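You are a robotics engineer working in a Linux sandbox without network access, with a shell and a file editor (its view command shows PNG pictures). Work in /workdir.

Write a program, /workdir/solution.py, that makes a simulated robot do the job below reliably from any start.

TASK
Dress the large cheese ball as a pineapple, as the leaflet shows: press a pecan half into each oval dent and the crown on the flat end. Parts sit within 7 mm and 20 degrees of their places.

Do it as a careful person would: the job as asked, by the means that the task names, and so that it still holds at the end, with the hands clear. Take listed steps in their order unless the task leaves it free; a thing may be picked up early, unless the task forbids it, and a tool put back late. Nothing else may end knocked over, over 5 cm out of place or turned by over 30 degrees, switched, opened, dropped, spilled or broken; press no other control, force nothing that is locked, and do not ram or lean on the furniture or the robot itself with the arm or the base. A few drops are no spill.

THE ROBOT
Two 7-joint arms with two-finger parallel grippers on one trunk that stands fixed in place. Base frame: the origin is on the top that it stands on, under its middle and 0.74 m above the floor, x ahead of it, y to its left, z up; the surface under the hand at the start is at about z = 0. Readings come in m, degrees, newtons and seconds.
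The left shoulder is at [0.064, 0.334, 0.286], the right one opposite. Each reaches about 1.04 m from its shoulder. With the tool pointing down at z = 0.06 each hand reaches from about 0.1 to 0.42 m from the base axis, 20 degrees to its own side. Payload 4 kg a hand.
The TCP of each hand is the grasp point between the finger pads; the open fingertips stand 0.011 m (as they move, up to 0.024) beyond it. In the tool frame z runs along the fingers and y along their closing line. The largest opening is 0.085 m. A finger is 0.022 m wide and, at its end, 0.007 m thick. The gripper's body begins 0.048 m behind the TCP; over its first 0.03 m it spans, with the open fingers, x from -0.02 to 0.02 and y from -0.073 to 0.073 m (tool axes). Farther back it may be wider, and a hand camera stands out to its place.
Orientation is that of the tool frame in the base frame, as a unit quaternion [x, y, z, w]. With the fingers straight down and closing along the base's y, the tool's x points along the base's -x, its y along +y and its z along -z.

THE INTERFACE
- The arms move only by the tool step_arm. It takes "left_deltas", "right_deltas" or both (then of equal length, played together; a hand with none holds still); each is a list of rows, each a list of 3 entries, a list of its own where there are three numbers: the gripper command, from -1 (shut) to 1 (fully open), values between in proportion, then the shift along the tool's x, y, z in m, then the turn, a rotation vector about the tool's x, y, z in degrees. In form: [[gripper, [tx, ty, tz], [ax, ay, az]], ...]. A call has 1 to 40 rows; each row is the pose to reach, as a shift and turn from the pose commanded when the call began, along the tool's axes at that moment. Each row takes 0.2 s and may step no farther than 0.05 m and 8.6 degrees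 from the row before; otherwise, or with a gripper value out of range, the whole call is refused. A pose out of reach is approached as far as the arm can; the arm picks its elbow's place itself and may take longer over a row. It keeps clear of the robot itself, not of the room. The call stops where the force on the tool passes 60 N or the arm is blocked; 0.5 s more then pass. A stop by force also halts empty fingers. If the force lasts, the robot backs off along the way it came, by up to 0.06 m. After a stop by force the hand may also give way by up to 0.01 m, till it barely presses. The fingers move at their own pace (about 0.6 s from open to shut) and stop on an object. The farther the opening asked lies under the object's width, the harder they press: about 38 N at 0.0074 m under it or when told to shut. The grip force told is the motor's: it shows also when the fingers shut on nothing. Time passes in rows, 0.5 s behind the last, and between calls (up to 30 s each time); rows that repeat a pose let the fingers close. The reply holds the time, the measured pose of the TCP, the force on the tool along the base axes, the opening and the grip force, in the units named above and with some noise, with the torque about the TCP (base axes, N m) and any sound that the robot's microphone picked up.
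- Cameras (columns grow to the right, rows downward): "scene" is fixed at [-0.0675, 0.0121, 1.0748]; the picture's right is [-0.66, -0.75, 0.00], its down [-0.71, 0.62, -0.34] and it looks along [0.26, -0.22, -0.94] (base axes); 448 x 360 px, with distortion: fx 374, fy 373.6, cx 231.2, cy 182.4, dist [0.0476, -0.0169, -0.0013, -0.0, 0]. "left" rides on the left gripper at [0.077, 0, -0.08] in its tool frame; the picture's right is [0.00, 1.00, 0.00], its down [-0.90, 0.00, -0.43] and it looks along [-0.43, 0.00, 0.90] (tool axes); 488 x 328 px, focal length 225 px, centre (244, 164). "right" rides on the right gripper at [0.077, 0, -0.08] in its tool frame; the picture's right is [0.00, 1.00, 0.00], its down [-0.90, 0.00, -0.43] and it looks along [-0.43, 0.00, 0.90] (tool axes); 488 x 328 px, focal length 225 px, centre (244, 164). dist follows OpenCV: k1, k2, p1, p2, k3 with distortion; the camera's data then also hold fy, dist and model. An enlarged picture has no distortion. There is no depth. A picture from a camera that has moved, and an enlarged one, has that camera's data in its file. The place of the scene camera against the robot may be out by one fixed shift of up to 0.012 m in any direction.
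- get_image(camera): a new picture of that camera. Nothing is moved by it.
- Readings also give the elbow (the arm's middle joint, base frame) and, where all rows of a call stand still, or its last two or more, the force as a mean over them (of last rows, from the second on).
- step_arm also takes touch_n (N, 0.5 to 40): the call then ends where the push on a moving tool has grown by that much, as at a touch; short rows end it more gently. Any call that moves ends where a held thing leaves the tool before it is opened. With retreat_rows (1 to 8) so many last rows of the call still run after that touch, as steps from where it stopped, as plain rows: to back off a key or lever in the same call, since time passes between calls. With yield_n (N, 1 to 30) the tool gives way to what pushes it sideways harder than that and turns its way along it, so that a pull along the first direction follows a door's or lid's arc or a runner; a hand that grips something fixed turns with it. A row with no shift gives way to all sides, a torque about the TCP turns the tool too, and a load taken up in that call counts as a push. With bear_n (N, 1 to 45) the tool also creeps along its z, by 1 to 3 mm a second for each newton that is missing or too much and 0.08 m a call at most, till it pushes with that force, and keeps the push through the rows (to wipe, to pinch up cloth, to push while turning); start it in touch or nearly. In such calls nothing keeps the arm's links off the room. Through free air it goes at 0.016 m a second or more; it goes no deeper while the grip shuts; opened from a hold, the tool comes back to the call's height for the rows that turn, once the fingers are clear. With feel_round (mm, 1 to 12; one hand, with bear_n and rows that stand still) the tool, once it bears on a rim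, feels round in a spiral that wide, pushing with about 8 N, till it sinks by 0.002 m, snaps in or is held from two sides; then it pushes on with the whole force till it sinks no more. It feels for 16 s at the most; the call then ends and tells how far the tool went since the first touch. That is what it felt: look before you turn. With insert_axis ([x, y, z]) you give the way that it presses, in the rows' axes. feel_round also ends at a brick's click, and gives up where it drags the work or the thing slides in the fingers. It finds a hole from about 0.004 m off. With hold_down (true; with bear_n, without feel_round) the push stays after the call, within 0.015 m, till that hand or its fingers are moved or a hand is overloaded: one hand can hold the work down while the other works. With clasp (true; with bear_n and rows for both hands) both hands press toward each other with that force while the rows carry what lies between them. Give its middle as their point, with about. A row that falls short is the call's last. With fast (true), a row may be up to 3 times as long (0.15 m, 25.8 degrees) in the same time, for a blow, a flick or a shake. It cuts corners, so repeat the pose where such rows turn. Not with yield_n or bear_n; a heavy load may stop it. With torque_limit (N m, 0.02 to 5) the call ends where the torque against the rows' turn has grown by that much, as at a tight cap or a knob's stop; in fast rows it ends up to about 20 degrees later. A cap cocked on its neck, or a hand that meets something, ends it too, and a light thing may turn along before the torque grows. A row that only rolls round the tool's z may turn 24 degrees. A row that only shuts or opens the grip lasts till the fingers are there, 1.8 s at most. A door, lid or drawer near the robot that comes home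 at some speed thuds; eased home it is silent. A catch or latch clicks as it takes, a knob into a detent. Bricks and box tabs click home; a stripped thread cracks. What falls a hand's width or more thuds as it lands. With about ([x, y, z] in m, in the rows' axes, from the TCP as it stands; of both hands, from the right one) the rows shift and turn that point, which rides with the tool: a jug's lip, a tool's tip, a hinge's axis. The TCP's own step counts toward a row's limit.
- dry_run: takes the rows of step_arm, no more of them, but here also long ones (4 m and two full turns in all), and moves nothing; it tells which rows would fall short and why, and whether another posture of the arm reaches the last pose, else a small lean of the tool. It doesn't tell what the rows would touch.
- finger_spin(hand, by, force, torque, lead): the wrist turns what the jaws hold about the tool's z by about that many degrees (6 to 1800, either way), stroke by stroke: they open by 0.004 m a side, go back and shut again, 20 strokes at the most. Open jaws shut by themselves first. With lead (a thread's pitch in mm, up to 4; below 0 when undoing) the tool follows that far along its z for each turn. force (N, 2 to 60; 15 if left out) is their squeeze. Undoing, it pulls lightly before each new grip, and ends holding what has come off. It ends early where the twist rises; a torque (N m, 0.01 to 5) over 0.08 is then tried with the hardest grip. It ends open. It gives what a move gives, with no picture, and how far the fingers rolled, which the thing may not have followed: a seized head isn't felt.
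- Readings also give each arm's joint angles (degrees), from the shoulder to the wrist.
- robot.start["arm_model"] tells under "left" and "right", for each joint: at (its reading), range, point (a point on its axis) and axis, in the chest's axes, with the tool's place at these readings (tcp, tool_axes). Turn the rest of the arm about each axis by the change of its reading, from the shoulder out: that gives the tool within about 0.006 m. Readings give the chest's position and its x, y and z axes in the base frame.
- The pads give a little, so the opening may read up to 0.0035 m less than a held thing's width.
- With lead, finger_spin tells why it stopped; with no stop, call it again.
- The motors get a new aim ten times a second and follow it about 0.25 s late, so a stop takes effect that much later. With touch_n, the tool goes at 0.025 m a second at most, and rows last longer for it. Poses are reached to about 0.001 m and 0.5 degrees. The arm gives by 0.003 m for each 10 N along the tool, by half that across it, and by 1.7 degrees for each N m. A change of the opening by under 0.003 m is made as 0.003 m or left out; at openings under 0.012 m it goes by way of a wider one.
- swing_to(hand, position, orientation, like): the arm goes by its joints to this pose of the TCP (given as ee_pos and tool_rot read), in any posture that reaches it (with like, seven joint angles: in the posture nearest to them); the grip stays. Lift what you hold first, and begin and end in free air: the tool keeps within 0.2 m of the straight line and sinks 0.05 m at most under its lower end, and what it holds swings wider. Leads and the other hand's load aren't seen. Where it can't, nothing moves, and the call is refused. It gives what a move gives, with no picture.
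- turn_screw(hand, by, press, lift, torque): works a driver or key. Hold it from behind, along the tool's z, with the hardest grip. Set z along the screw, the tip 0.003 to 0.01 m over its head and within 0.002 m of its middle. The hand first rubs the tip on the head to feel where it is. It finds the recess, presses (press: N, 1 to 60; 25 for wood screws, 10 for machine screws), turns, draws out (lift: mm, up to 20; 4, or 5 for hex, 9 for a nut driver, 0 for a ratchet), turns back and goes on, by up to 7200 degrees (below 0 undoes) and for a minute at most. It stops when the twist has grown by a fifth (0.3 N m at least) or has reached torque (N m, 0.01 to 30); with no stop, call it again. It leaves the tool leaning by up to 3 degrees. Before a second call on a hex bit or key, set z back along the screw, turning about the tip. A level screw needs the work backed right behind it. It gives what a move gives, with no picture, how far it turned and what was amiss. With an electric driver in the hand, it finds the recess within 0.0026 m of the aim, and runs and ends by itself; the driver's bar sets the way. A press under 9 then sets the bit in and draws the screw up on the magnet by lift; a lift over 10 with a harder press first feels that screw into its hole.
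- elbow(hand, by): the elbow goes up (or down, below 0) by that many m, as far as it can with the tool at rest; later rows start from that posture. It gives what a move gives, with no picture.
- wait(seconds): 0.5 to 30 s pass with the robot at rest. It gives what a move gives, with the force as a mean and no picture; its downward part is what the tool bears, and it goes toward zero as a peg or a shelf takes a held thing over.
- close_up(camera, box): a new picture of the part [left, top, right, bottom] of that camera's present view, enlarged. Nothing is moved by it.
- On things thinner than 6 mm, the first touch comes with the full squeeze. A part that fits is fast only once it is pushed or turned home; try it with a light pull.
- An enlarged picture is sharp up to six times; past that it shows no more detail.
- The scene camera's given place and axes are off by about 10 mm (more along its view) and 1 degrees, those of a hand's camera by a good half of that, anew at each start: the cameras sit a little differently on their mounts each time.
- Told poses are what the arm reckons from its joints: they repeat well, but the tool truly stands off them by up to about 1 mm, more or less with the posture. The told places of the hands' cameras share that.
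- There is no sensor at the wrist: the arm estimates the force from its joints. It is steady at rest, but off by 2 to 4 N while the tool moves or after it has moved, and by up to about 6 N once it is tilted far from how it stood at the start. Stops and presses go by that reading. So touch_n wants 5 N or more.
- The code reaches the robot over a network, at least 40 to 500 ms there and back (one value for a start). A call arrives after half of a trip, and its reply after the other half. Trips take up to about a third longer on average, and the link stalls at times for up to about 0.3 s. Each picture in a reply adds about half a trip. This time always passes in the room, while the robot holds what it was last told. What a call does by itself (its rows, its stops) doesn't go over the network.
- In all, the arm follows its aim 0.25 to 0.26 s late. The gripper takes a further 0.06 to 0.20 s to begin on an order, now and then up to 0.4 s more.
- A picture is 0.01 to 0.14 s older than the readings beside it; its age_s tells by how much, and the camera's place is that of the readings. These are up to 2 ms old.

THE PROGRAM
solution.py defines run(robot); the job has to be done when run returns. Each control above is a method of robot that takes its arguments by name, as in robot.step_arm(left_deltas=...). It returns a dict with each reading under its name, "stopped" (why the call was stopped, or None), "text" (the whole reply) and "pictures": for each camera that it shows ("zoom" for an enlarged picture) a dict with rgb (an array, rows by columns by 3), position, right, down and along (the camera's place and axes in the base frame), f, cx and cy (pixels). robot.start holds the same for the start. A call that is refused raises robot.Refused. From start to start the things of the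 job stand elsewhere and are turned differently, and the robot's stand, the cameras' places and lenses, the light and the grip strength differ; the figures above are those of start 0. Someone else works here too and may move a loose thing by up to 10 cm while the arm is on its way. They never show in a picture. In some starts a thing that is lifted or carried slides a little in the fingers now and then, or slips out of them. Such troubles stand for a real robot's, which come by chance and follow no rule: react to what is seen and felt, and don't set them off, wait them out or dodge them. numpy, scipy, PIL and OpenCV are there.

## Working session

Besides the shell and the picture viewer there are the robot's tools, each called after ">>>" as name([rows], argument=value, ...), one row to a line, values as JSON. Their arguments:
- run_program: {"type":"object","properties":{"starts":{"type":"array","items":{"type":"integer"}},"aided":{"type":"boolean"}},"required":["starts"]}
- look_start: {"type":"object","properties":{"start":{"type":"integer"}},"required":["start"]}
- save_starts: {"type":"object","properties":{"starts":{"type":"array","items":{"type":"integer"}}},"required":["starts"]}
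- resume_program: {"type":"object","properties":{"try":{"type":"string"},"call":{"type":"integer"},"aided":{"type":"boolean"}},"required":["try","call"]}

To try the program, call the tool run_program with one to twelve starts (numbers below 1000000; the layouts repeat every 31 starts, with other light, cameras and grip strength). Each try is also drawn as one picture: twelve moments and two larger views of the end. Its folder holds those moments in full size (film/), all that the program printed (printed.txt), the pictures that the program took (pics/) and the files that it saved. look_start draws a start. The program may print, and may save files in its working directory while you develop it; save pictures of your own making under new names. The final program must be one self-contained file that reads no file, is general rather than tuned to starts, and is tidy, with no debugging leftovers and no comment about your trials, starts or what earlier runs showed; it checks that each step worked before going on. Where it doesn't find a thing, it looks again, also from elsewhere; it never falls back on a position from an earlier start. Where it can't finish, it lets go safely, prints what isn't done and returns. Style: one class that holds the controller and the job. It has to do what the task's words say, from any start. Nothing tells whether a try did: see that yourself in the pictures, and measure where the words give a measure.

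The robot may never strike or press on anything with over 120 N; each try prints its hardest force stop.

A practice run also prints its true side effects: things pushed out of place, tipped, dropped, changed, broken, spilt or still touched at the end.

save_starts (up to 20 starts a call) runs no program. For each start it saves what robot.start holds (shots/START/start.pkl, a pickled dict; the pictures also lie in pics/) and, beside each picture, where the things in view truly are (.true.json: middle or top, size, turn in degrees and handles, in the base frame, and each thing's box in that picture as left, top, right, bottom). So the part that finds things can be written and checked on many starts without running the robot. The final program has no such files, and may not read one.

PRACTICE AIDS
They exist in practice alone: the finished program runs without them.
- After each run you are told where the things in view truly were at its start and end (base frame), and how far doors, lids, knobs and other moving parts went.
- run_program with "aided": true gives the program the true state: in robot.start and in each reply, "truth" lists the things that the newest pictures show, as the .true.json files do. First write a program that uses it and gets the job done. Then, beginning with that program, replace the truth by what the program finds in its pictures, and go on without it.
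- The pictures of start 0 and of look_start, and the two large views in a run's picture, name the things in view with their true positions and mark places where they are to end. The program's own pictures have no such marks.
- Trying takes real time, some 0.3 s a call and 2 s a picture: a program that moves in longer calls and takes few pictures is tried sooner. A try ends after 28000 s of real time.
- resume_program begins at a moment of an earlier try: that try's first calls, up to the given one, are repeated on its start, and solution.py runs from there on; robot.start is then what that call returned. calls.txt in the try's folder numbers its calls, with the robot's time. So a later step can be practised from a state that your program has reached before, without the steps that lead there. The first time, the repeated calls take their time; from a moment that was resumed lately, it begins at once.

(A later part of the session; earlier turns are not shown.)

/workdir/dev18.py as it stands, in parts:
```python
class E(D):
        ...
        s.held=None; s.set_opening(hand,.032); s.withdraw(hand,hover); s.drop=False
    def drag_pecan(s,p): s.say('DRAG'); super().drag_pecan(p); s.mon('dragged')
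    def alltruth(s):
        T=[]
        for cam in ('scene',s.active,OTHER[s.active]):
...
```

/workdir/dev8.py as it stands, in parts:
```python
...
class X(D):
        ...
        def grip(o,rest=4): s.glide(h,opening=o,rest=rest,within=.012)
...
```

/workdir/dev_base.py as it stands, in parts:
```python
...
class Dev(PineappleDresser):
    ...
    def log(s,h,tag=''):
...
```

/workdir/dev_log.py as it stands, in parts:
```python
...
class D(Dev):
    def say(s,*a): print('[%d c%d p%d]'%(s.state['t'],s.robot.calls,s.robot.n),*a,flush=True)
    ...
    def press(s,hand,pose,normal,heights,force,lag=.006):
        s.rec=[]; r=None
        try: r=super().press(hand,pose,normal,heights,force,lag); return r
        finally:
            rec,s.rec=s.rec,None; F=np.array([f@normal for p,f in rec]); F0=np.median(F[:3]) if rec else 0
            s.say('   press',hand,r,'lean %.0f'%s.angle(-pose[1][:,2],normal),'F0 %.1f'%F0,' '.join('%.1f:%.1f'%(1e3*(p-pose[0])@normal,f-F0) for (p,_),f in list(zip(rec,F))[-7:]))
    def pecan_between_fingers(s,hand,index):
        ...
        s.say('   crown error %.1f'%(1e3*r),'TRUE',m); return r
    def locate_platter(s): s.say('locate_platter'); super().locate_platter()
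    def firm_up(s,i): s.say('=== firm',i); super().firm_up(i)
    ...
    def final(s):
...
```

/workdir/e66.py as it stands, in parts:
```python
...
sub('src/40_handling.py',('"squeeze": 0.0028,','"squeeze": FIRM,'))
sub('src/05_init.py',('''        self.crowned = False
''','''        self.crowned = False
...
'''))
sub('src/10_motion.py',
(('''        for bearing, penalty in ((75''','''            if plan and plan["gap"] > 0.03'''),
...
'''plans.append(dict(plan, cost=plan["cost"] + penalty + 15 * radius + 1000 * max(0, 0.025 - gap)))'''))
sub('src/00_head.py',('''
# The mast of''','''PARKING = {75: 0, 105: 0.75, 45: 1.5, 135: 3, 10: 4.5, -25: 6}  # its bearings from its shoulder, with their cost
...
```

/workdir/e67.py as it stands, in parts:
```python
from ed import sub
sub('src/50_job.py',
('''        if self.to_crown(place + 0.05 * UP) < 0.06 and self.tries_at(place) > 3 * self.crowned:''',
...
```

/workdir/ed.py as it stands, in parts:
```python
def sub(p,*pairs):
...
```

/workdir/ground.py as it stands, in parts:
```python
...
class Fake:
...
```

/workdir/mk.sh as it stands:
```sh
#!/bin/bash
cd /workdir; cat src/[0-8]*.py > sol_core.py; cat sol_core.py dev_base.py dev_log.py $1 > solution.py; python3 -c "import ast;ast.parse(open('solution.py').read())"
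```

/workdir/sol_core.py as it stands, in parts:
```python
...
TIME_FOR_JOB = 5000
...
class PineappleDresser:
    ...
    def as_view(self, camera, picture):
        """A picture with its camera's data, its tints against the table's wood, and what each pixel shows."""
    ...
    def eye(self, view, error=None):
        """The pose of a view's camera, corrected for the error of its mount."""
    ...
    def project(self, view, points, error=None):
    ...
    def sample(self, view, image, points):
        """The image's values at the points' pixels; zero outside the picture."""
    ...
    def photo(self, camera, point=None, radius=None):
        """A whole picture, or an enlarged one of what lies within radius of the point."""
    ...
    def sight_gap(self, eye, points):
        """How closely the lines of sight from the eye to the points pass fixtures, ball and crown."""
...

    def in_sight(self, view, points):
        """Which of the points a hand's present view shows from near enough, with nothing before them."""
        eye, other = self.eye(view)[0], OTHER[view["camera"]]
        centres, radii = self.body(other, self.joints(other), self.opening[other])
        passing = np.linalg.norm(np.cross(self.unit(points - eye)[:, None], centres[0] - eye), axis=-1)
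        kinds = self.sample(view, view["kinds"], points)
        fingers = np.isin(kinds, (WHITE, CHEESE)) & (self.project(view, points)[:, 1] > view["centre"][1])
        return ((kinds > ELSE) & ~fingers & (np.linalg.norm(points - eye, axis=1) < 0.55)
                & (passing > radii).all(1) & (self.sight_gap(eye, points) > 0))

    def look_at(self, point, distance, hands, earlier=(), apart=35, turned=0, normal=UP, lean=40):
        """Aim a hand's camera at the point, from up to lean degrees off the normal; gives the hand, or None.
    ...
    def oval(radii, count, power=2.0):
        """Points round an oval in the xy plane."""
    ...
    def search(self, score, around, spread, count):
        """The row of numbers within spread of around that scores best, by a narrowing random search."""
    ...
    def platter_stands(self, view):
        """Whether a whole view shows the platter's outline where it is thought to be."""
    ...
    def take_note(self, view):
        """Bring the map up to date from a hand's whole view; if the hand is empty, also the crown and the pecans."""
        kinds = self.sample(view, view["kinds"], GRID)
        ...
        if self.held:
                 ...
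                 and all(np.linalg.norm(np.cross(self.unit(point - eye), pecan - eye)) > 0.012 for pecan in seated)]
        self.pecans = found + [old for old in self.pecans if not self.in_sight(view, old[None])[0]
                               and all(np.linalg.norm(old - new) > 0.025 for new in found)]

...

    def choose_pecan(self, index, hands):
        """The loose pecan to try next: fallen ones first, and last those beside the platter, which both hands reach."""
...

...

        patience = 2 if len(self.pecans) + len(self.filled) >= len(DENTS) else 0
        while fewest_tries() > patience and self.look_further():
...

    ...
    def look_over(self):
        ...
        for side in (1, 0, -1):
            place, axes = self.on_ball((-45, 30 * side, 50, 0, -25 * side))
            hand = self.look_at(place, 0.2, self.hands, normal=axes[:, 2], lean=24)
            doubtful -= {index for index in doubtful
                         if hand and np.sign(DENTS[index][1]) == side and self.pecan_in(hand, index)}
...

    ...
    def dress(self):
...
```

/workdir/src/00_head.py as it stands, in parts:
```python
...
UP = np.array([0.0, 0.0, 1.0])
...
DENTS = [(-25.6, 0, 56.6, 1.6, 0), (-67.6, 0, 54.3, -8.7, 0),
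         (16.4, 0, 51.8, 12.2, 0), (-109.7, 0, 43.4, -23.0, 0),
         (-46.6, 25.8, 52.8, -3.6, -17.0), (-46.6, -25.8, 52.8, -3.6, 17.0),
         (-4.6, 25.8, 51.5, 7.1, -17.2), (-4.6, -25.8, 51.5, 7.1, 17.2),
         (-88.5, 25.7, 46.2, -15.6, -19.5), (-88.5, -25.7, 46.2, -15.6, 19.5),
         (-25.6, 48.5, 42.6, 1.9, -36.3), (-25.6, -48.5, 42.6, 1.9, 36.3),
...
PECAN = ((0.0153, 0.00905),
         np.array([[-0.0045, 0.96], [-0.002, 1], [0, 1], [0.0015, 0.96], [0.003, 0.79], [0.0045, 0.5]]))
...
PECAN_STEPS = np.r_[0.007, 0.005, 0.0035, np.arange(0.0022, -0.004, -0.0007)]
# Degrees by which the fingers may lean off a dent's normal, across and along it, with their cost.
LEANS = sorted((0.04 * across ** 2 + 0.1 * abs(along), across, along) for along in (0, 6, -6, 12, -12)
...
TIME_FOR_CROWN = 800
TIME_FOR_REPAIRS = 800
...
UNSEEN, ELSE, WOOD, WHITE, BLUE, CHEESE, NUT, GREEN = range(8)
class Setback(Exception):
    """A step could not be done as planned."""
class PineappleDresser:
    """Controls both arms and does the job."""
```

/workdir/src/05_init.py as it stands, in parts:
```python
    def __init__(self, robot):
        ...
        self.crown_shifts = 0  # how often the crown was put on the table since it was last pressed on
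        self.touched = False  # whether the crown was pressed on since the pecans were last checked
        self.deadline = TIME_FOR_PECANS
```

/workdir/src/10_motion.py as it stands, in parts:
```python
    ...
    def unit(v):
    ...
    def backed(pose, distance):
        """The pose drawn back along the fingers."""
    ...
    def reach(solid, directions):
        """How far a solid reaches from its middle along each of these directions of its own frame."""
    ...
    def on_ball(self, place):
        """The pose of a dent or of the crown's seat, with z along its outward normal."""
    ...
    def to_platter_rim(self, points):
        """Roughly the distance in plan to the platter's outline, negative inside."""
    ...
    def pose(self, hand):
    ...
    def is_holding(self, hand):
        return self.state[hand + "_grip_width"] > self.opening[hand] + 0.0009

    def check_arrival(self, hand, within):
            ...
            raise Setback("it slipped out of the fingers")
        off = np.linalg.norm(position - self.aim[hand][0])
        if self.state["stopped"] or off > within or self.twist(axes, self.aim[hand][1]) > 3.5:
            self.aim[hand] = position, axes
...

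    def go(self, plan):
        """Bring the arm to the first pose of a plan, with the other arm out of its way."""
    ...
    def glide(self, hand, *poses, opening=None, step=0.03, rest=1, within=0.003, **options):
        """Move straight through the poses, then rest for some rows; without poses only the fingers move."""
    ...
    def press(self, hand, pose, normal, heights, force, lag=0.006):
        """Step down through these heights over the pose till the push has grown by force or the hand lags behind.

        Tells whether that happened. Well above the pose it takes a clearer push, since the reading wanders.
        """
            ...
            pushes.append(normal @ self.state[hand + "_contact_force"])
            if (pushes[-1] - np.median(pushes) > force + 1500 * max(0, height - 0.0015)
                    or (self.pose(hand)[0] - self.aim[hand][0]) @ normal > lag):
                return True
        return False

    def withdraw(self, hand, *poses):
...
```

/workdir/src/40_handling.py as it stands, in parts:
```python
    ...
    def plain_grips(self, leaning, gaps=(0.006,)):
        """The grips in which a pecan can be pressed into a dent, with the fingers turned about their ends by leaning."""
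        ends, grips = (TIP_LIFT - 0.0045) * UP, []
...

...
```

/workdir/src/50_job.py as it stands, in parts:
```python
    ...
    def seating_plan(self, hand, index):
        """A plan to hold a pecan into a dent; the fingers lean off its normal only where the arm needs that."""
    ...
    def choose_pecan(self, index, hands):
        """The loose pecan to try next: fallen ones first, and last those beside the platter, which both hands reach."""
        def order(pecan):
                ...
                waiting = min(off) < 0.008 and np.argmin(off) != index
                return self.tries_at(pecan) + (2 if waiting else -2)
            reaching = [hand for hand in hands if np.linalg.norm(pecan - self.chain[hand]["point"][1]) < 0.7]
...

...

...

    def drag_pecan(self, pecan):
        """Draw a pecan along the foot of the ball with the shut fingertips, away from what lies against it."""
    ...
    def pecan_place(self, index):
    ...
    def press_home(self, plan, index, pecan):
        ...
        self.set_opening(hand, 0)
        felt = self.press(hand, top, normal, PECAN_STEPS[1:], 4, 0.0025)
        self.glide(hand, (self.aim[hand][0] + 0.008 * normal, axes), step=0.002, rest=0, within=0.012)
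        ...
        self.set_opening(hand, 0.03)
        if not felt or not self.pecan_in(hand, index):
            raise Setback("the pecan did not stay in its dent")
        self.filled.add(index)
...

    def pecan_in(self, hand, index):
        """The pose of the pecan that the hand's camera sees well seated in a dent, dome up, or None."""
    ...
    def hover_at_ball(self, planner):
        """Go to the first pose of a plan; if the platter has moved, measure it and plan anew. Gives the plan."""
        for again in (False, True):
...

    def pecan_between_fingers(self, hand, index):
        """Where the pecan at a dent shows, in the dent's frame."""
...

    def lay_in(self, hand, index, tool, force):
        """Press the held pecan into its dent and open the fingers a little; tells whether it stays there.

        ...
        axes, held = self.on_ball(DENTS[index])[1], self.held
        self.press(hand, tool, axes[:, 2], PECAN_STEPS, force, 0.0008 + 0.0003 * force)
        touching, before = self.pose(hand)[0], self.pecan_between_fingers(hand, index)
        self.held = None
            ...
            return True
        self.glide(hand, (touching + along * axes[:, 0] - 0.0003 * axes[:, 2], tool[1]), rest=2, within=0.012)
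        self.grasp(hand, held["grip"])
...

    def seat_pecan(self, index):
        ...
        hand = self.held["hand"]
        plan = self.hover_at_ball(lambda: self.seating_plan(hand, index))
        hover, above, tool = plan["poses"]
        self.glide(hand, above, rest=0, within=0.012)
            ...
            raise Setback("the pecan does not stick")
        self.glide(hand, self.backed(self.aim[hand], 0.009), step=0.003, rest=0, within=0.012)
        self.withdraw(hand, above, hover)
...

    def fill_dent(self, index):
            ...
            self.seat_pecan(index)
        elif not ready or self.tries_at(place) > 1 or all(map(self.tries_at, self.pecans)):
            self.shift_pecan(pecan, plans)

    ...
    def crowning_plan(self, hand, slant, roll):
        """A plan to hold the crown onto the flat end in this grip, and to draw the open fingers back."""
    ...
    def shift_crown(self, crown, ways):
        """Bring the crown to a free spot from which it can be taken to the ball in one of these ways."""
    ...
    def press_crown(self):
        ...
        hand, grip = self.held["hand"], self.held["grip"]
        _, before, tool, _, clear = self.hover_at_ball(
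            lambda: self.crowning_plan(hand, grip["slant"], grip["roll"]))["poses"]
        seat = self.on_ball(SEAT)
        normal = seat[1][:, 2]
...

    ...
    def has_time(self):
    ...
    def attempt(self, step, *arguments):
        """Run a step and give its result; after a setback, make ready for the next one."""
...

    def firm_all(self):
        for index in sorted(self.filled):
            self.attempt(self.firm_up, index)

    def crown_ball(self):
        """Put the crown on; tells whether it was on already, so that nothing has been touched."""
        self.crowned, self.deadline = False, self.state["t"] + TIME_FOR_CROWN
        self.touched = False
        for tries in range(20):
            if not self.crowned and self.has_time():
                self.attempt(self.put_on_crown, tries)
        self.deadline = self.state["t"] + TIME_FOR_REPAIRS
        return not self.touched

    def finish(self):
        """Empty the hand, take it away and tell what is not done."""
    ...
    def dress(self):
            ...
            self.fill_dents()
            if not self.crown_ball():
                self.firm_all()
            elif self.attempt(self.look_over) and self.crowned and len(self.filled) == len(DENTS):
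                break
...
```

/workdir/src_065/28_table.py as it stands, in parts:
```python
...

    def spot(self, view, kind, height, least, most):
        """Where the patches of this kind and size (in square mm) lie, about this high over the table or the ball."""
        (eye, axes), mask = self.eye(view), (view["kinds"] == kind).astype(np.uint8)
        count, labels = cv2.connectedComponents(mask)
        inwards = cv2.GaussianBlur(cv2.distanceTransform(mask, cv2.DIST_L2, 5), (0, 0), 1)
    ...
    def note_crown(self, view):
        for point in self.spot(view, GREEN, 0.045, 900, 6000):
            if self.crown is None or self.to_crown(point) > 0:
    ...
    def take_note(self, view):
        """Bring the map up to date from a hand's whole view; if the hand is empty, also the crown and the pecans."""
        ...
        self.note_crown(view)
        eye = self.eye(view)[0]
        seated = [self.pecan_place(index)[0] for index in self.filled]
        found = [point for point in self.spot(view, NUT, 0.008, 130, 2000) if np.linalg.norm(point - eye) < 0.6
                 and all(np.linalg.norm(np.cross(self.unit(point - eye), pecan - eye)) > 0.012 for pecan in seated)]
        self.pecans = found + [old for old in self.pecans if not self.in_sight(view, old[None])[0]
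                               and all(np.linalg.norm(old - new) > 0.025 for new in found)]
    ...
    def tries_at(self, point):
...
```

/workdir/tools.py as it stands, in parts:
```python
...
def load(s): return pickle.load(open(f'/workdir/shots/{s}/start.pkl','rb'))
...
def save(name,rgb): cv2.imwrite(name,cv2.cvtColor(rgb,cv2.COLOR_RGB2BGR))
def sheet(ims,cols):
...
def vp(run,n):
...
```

View /workdir/v/a.png

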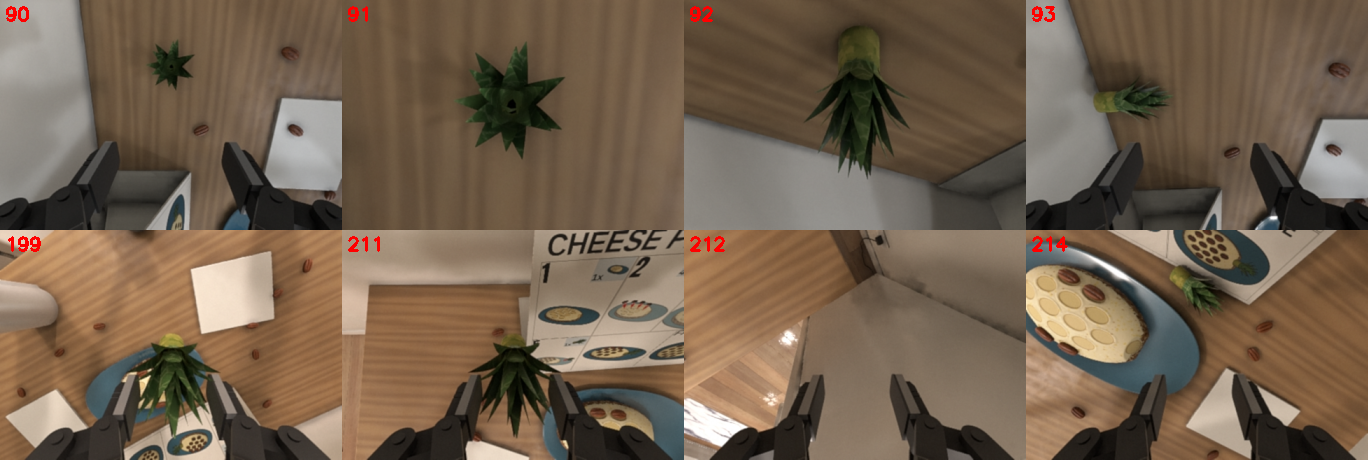

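```bash
cd /workdir; cp -r src src_066; cat > e68.py <<'EOF'
from ed import sub
sub('src/10_motion.py',
('''        return self.state[hand + "_grip_width"] > self.opening[hand] + 0.0009
''','''        return self.state[hand + "_grip_width"] > self.opening[hand] + 0.0009 or self.state[hand + "_grip_force"] > 1.5
'''),
('''        off = np.linalg.norm(position - self.aim[hand][0])
''','''        if self.held and self.state["stopped"]:
            self.held["tries"] = 0  # it may have slid in the fingers
        off = np.linalg.norm(position - self.aim[hand][0])
'''),
('''        Tells whether that happened. Well above the pose it takes a clearer push, since the reading wanders.''',
'''        Gives the height at which that happened, or None. High up it takes a clearer push, since the reading wanders.'''),
('''            if (pushes[-1] - np.median(pushes) > force + 1500 * max(0, height - 0.0015)
                    or (self.pose(hand)[0] - self.aim[hand][0]) @ normal > lag):
                return True
        return False
''','''            reached = (self.pose(hand)[0] - pose[0]) @ normal
            if pushes[-1] - np.median(pushes) > force + 1500 * max(0, height - 0.0015) or reached > height + lag:
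                return reached
        return None
'''))
sub('src/28_table.py',
('''    def spot(self, view, kind, height, least, most):
        """Where the patches of this kind and size (in square mm) lie, about this high over the table or the ball."""
        (eye, axes), mask = self.eye(view), (view["kinds"] == kind).astype(np.uint8)
''','''    def spot(self, view, mask, height, least, most):
        """Where the mask's patches of this size (in square mm) lie, about this high over the table or the ball."""
        (eye, axes), mask = self.eye(view), mask.astype(np.uint8)
'''),
('self.spot(view, GREEN, 0.045','self.spot(view, view["kinds"] == GREEN, 0.045'),
(('''        eye = self.eye(view)[0]
        seated =''','''        self.pecans = found +'''),
'''        eye, loose = self.eye(view)[0], (view["kinds"] == NUT).astype(np.uint8)
        skin = np.r_[self.oval(np.add(PECAN[0], 0.004), 12) - 0.0045 * UP, self.oval(PECAN[0], 12) + 0.0045 * UP]
        for place, axes in map(self.pecan_place, self.filled):
            outline = cv2.convexHull(np.rint(self.project(view, place + skin @ axes.T)).astype(np.int32))
            cv2.fillConvexPoly(loose, outline, 0)
        found = [point for point in self.spot(view, loose, 0.008, 130, 2000) if np.linalg.norm(point - eye) < 0.6]
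'''))
sub('src/50_job.py',
('''        """The loose pecan to try next: fallen ones first, and last those beside the platter, which both hands reach."""''',
'''        """The loose pecan to try next: one that blocks the dent, then fallen ones, then those far from the platter."""'''),
('''(2 if waiting else -2)''','''(2 if waiting else -5 if off[index] < 0.024 else -2)'''),
('''        felt = self.press(hand, top, normal, PECAN_STEPS[1:], 4, 0.0025)''','''        height = self.press(hand, top, normal, PECAN_STEPS[1:], 4, 0.0025)'''),
('''        if not felt or not self.pecan_in(hand, index):
            raise Setback("the pecan did not stay in its dent")''','''        if height is None or height > PROUD or not self.pecan_in(hand, index):
            raise Setback("the pecan is not home in its dent")'''),
(('''        """Go to the first pose of a plan; if the platter''','''    def pecan_between_fingers'''),
'''        """Go to the first pose of a plan; if the platter has moved, measure it and plan anew. Gives plan and view."""
        for again in (False, True):
            plan = planner()
            if not plan:
                raise Setback("that place on the ball is out of reach")
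            self.go(plan)
            view = self.photo(plan["hand"])
            if again or self.platter_stands(view):
                return plan, view
            self.locate_platter()

    def dent_is_free(self, view, index):
        """Whether no pecan shows in the part of a dent that the held one does not hide."""
        (middle, axes), eye = self.on_ball(DENTS[index]), self.eye(view)[0]
        floor = middle + np.mgrid[-12:13:3, -12:13:3, 4:5].reshape(3, -1).T @ axes.T / 1000
        held = self.backed(self.pose(view["camera"]), -0.021)[0]
        floor = floor[np.linalg.norm(np.cross(self.unit(floor - eye), held - eye), axis=1) > 0.018]
        return (self.sample(view, view["kinds"], floor) == NUT).sum() < 4

    def blocked(self, index):
        """The setback at a dent in which something lies: that is to be looked at once the hand is empty."""
        self.held["tries"] = 0
        self.pecans.append(self.pecan_place(index)[0])
        return Setback("something lies in the dent")

'''),
('''        self.press(hand, tool, axes[:, 2], PECAN_STEPS, force, 0.0008 + 0.0003 * force)
''','''        if (self.press(hand, tool, axes[:, 2], PECAN_STEPS, force, 0.0008 + 0.0003 * force) or 0) > PROUD:
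            raise self.blocked(index)
'''),
('(touching + along * axes[:, 0] - 0.0003 * axes[:, 2], tool[1])','(touching - 0.0003 * axes[:, 2], tool[1])'),
(('''        plan = self.hover_at_ball(lambda: self.seating_plan(hand, index))
        hover, above''','''        self.glide(hand, self.backed(self.aim[hand], 0.009)'''),
'''        plan, view = self.hover_at_ball(lambda: self.seating_plan(hand, index))
        if not self.dent_is_free(view, index):
            raise self.blocked(index)
        hover, above, tool = plan["poses"]
        self.touched = True
        self.glide(hand, above, rest=0, within=0.012)
        if not any(self.lay_in(hand, index, tool, force) for force in (2.5, 2.5, 2)):
            self.held["tries"] = 0
            raise Setback("the pecan does not stick")
'''),
('''        elif not ready or self.tries_at(place) > 1 or all(map(self.tries_at, self.pecans)):''',
'''        elif (not ready or self.to_platter_rim(place) < 0 or self.tries_at(place) > 1
              or all(map(self.tries_at, self.pecans))):'''),
('''        plan = self.hover_at_ball(lambda: self.seating_plan(hand, index))
        pecan =''','''        plan, _ = self.hover_at_ball(lambda: self.seating_plan(hand, index))
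        pecan ='''),
('''        _, before, tool, _, clear = self.hover_at_ball(
            lambda: self.crowning_plan(hand, grip["slant"], grip["roll"]))["poses"]
''','''        plan, _ = self.hover_at_ball(lambda: self.crowning_plan(hand, grip["slant"], grip["roll"]))
        _, before, tool, _, clear = plan["poses"]
'''),
('''    def firm_all(self):
''','''    def firm_all(self):
        self.touched = False
'''),
(('''        """Put the crown on; tells whether''','''    def finish('''),
'''        self.crowned, self.deadline = False, self.state["t"] + TIME_FOR_CROWN
        for tries in range(20):
            if not self.crowned and self.has_time():
                self.attempt(self.put_on_crown, tries)
        self.deadline = self.state["t"] + TIME_FOR_REPAIRS

'''),
('''            if not self.crown_ball():
''','''            self.crown_ball()
            if self.touched:
'''))
sub('src/05_init.py',('# whether the crown was pressed on since the pecans were last checked','# whether a part was put on since the pecans were last firmed up'))
sub('src/00_head.py',('''# Degrees by which the fingers may lean off''','''PROUD = 0.0045  # a pecan that is felt this far above its place lies on something
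# Degrees by which the fingers may lean off'''))
sub('dev_log.py',("s.say('   press',hand,r,","s.say('   press',hand,r and round(1e3*r,1),"),
("    def locate_platter(s):","    def drag_pecan(s,p): s.say('DRAG'); super().drag_pecan(p)\n    def shift_crown(s,c,w): s.say('SHIFT crown'); super().shift_crown(c,w)\n    def locate_platter(s):"))
EOF
python3 e68.py; ./mk.sh dev5.py; cat > note.py <<'EOF'
from trough import *
import sys
fp=0; tot=0; hit=miss=0
for f in sorted(x for r in sys.argv[1:] for x in glob.glob('runs/%s*/log.txt'%r)):
    run=f.split('/')[1]; d=PineappleDresser(Fake(load(int(run.split('start')[1]))))
    L=open(f).read().split('\n')
    ns=[int(re.search(r' p(\d+)\]',l)[1]) for l in L if ' match True' in l][8:][:40]
    for n in ns:
        o=vp(run,n); d.wood,d.mount_error,d.platter,d.leaflet,d.filled,d.state=o['wood'],o['mount'],o['platter'],o['leaflet'],o['filled'],o['state']
        if o['state'][o['camera']+'_grip_force']>2: continue
        v=d.as_view(o['camera'],o['pic']); d.pecans=[]; d.take_note(v); tot+=1
        T=[np.array(t['centre']) for t in o['truth'] if t['name']=='pecan half']
        loose=[t for t in T if d.to_platter_rim(t)<0 and all(np.linalg.norm(t-d.pecan_place(i)[0])>.007 for i in d.filled)]
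        for p in d.pecans:
            if d.to_platter_rim(p)<0 and not any(np.linalg.norm((p-t)[:2])<.03 for t in loose): fp+=1; print('FP',run,n,((p-d.platter[0])@d.platter[1]*1e3).round(),len(d.filled))
        for t in loose:
            if d.sight_gap(d.eye(v)[0],t+.005*UP)<0: continue
            if any(np.linalg.norm((p-t)[:2])<.03 for p in d.pecans): hit+=1
            else: miss+=1; print('miss',run,n,((t-d.platter[0])@d.platter[1]*1e3).round(),len(d.filled))
print(tot,'fp',fp,'hit',hit,'miss',miss)
EOF
timeout 550 python3 note.py 060 > note.txt; tail -1 note.txt; grep FP note.txt | head -12; grep miss note.txt | awk '{print $2,$4,$5,$6,$7}' | sort | uniq -c | sort -rn | head -12
```

```text
320 fp 1 hit 349 miss 146
FP 060_start15 286 [-71.  95.   8.] 13
     31 060_start30 [25. 3. 54.] 13
     11 060_start10 [ 4. -77. 13.]
      9 060_start15 [-100. 66. 17.] 13
      8 060_start30 [47. 73. 13.] 13
      3 060_start24 [-97. 66. 17.] 13
      3 060_start24 [-97. 66. 17.] 12
      3 060_start24 [-97. 66. 17.] 11
      3 060_start24 [-96. 67. 17.] 7
      3 060_start24 [-96. 67. 17.] 4
      2 060_start24 [-99. 67. 17.] 14
      2 060_start24 [-96. 67. 17.] 9
      2 060_start24 [-67. 80. 14.] 14
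```

```bash
cd /workdir; cp sol_core.py sol_new.py; cat src_066/[0-8]*.py > sol_core.py; timeout 550 python3 note.py 060 > note_old.txt; cp sol_new.py sol_core.py; tail -1 note_old.txt; grep miss note_old.txt | awk '{print $2,$4,$5,$6,$7}' | sort | uniq -c | sort -rn | head -5; grep "start10.*-77" note.txt | head -4;  grep "start30.*47" note.txt | head -3; grep "start15.*-100" note.txt | head -3;  grep "start30.*25" note.txt | head -2
```

```text
320 fp 5 hit 328 miss 167
     31 060_start30 [25. 3. 54.] 13
     14 060_start10 [ 4. -77. 13.]
     11 060_start15 [-100. 66. 17.] 13
      8 060_start30 [47. 73. 13.] 13
      6 060_start19 [-67. 79. 14.] 12
miss 060_start10 113 [  4. -77.  13.] 7
miss 060_start10 129 [  4. -77.  13.] 7
miss 060_start10 186 [  4. -77.  13.] 10
miss 060_start10 237 [  4. -77.  13.] 13
miss 060_start30 135 [47. 72. 13.] 10
miss 060_start30 150 [47. 72. 13.] 11
miss 060_start30 194 [47. 73. 13.] 13
miss 060_start15 344 [-100.   66.   17.] 14
miss 060_start15 348 [-100.   66.   17.] 14
miss 060_start15 380 [-100.   66.   17.] 13
miss 060_start30 190 [25.  3. 54.] 13
miss 060_start30 192 [25.  3. 54.] 13
```

```bash
cd /workdir; python3 - <<'EOF'
from tools import *
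ims=[]
for r,n in (('060_start10',113),('060_start10',129),('060_start30',135),('060_start15',344),('060_start15',348),('060_start30',190)):
    ims.append(vp(r,n)['pic']['rgb'])
save('v/a.png',sheet(ims,3))
EOF
```

```text
(no output)
```

View /workdir/v/a.png

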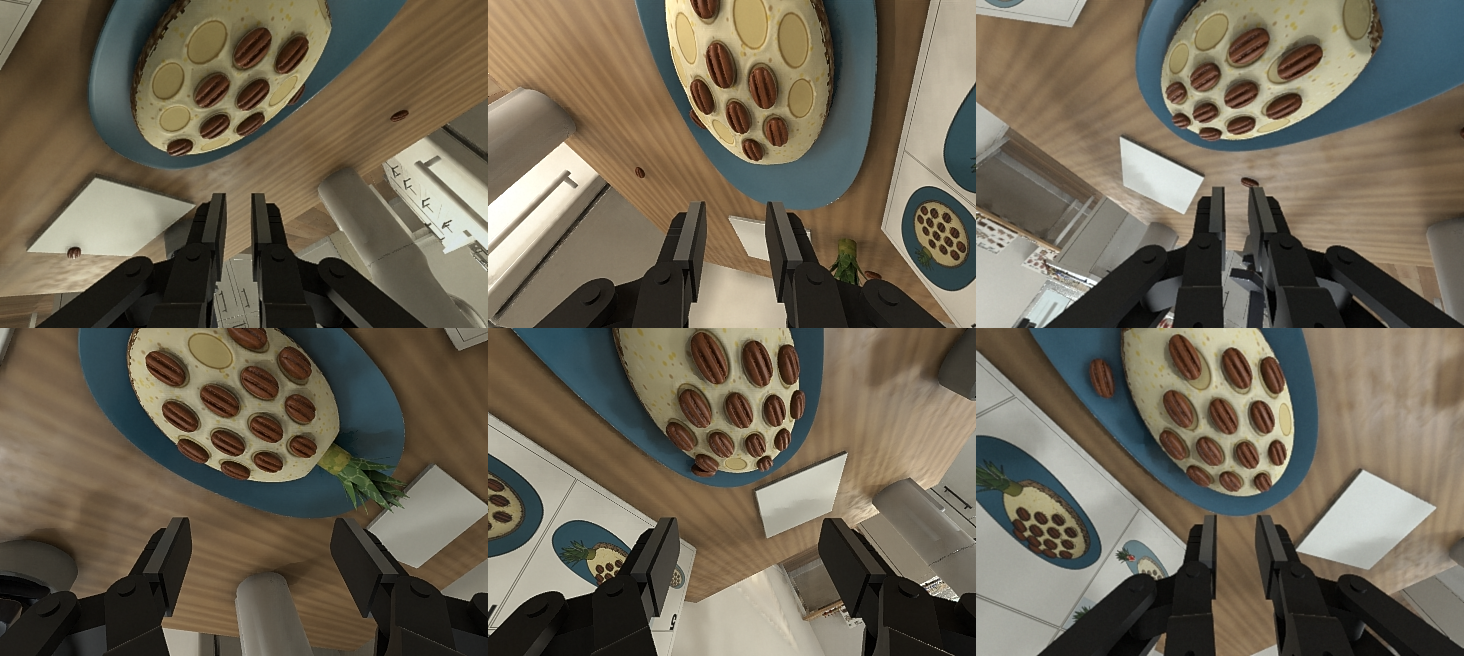

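```bash
cd /workdir; cat > e69.py <<'EOF'
from ed import sub
sub('src/20_views.py',
('def in_sight(self, view, points):','def in_sight(self, view, points, margin=0.0):'),
('(self.sight_gap(eye, points) > 0))','(self.sight_gap(eye, points) > margin))'))
sub('src/28_table.py',('if not self.in_sight(view, old[None])[0]\n','if not self.in_sight(view, old[None], 0.009)[0]\n'))
sub('src/50_job.py',
('''        patience = 2 if''','''        for side in (1, -1):
            if self.filled and not self.pecans:
                self.look_at_flank(side)
        patience = 2 if'''),
('''            place, axes = self.on_ball((-45, 30 * side, 50, 0, -25 * side))
            hand = self.look_at(place, 0.2, self.hands, normal=axes[:, 2], lean=24)
''','''            hand = self.look_at_flank(side)
'''),
('''    def choose_pecan(''','''    def look_at_flank(self, side):
        """Take note of the ball's left (1), top (0) or right (-1); gives the hand that looks, or None."""
        place, axes = self.on_ball((-45, 30 * side, 50, 0, -25 * side))
        hand = self.look_at(place, 0.2, self.hands, normal=axes[:, 2], lean=24)
        if hand:
            self.take_note(self.photo(hand))
        return hand

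    def choose_pecan('''))
EOF
python3 e69.py; cat > dev5.py <<'EOF'
def run(robot):
    so=sys.stdout; sys.stdout=open('log.txt','w'); t0=time.time(); d=D(robot); d.deadline=2200
    global TIME_FOR_CROWN, TIME_FOR_REPAIRS, TIME_FOR_JOB
    TIME_FOR_CROWN=600; TIME_FOR_REPAIRS=500; TIME_FOR_JOB=2600
    ht=d.has_time; d.has_time=lambda: ht() and d.state['t']<2900
    try: d.dress()
    except Exception: traceback.print_exc(file=sys.stdout); traceback.print_exc(file=so)
    d.say('end real',time.time()-t0,'cpu',time.process_time()); f=d.final(); d.say('FINAL',f); sys.stdout.close(); sys.stdout=so
    print('filled',len(d.filled),'crowned',d.crowned,'t',d.state['t'],f)
EOF
./mk.sh dev5.py; python3 -m pyflakes sol_core.py 2>/dev/null; awk 'length>120{print FILENAME": "FNR}' src/*.py; grep -n "self.press(" src/*.py | cut -c1-150
```

```text
src/40_handling.py: 21
src/50_job.py:98:        self.press(hand, first, UP, PECAN_STEPS, 3, 0.002)
src/50_job.py:149:        height = self.press(hand, top, normal, PECAN_STEPS[1:], 4, 0.0025)
src/50_job.py:208:        if (self.press(hand, tool, axes[:, 2], PECAN_STEPS, force, 0.0008 + 0.0003 * force) or 0) > PROUD:
src/50_job.py:359:        self.press(hand, tool, normal, CROWN_STEPS, 3)
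```

```bash
cd /workdir; python3 - <<'EOF'
from ed import sub
sub('src/40_handling.py',('"""The grips in which a pecan can be pressed into a dent, with the fingers turned about their ends by leaning."""','"""The grips in which a pecan can be pressed into a dent, the fingers turned about their ends by leaning."""'))
EOF
./mk.sh dev5.py; awk 'length>120{print FILENAME": "FNR}' src/*.py; python3 -c "import solution"
```

```text
(no output)
```

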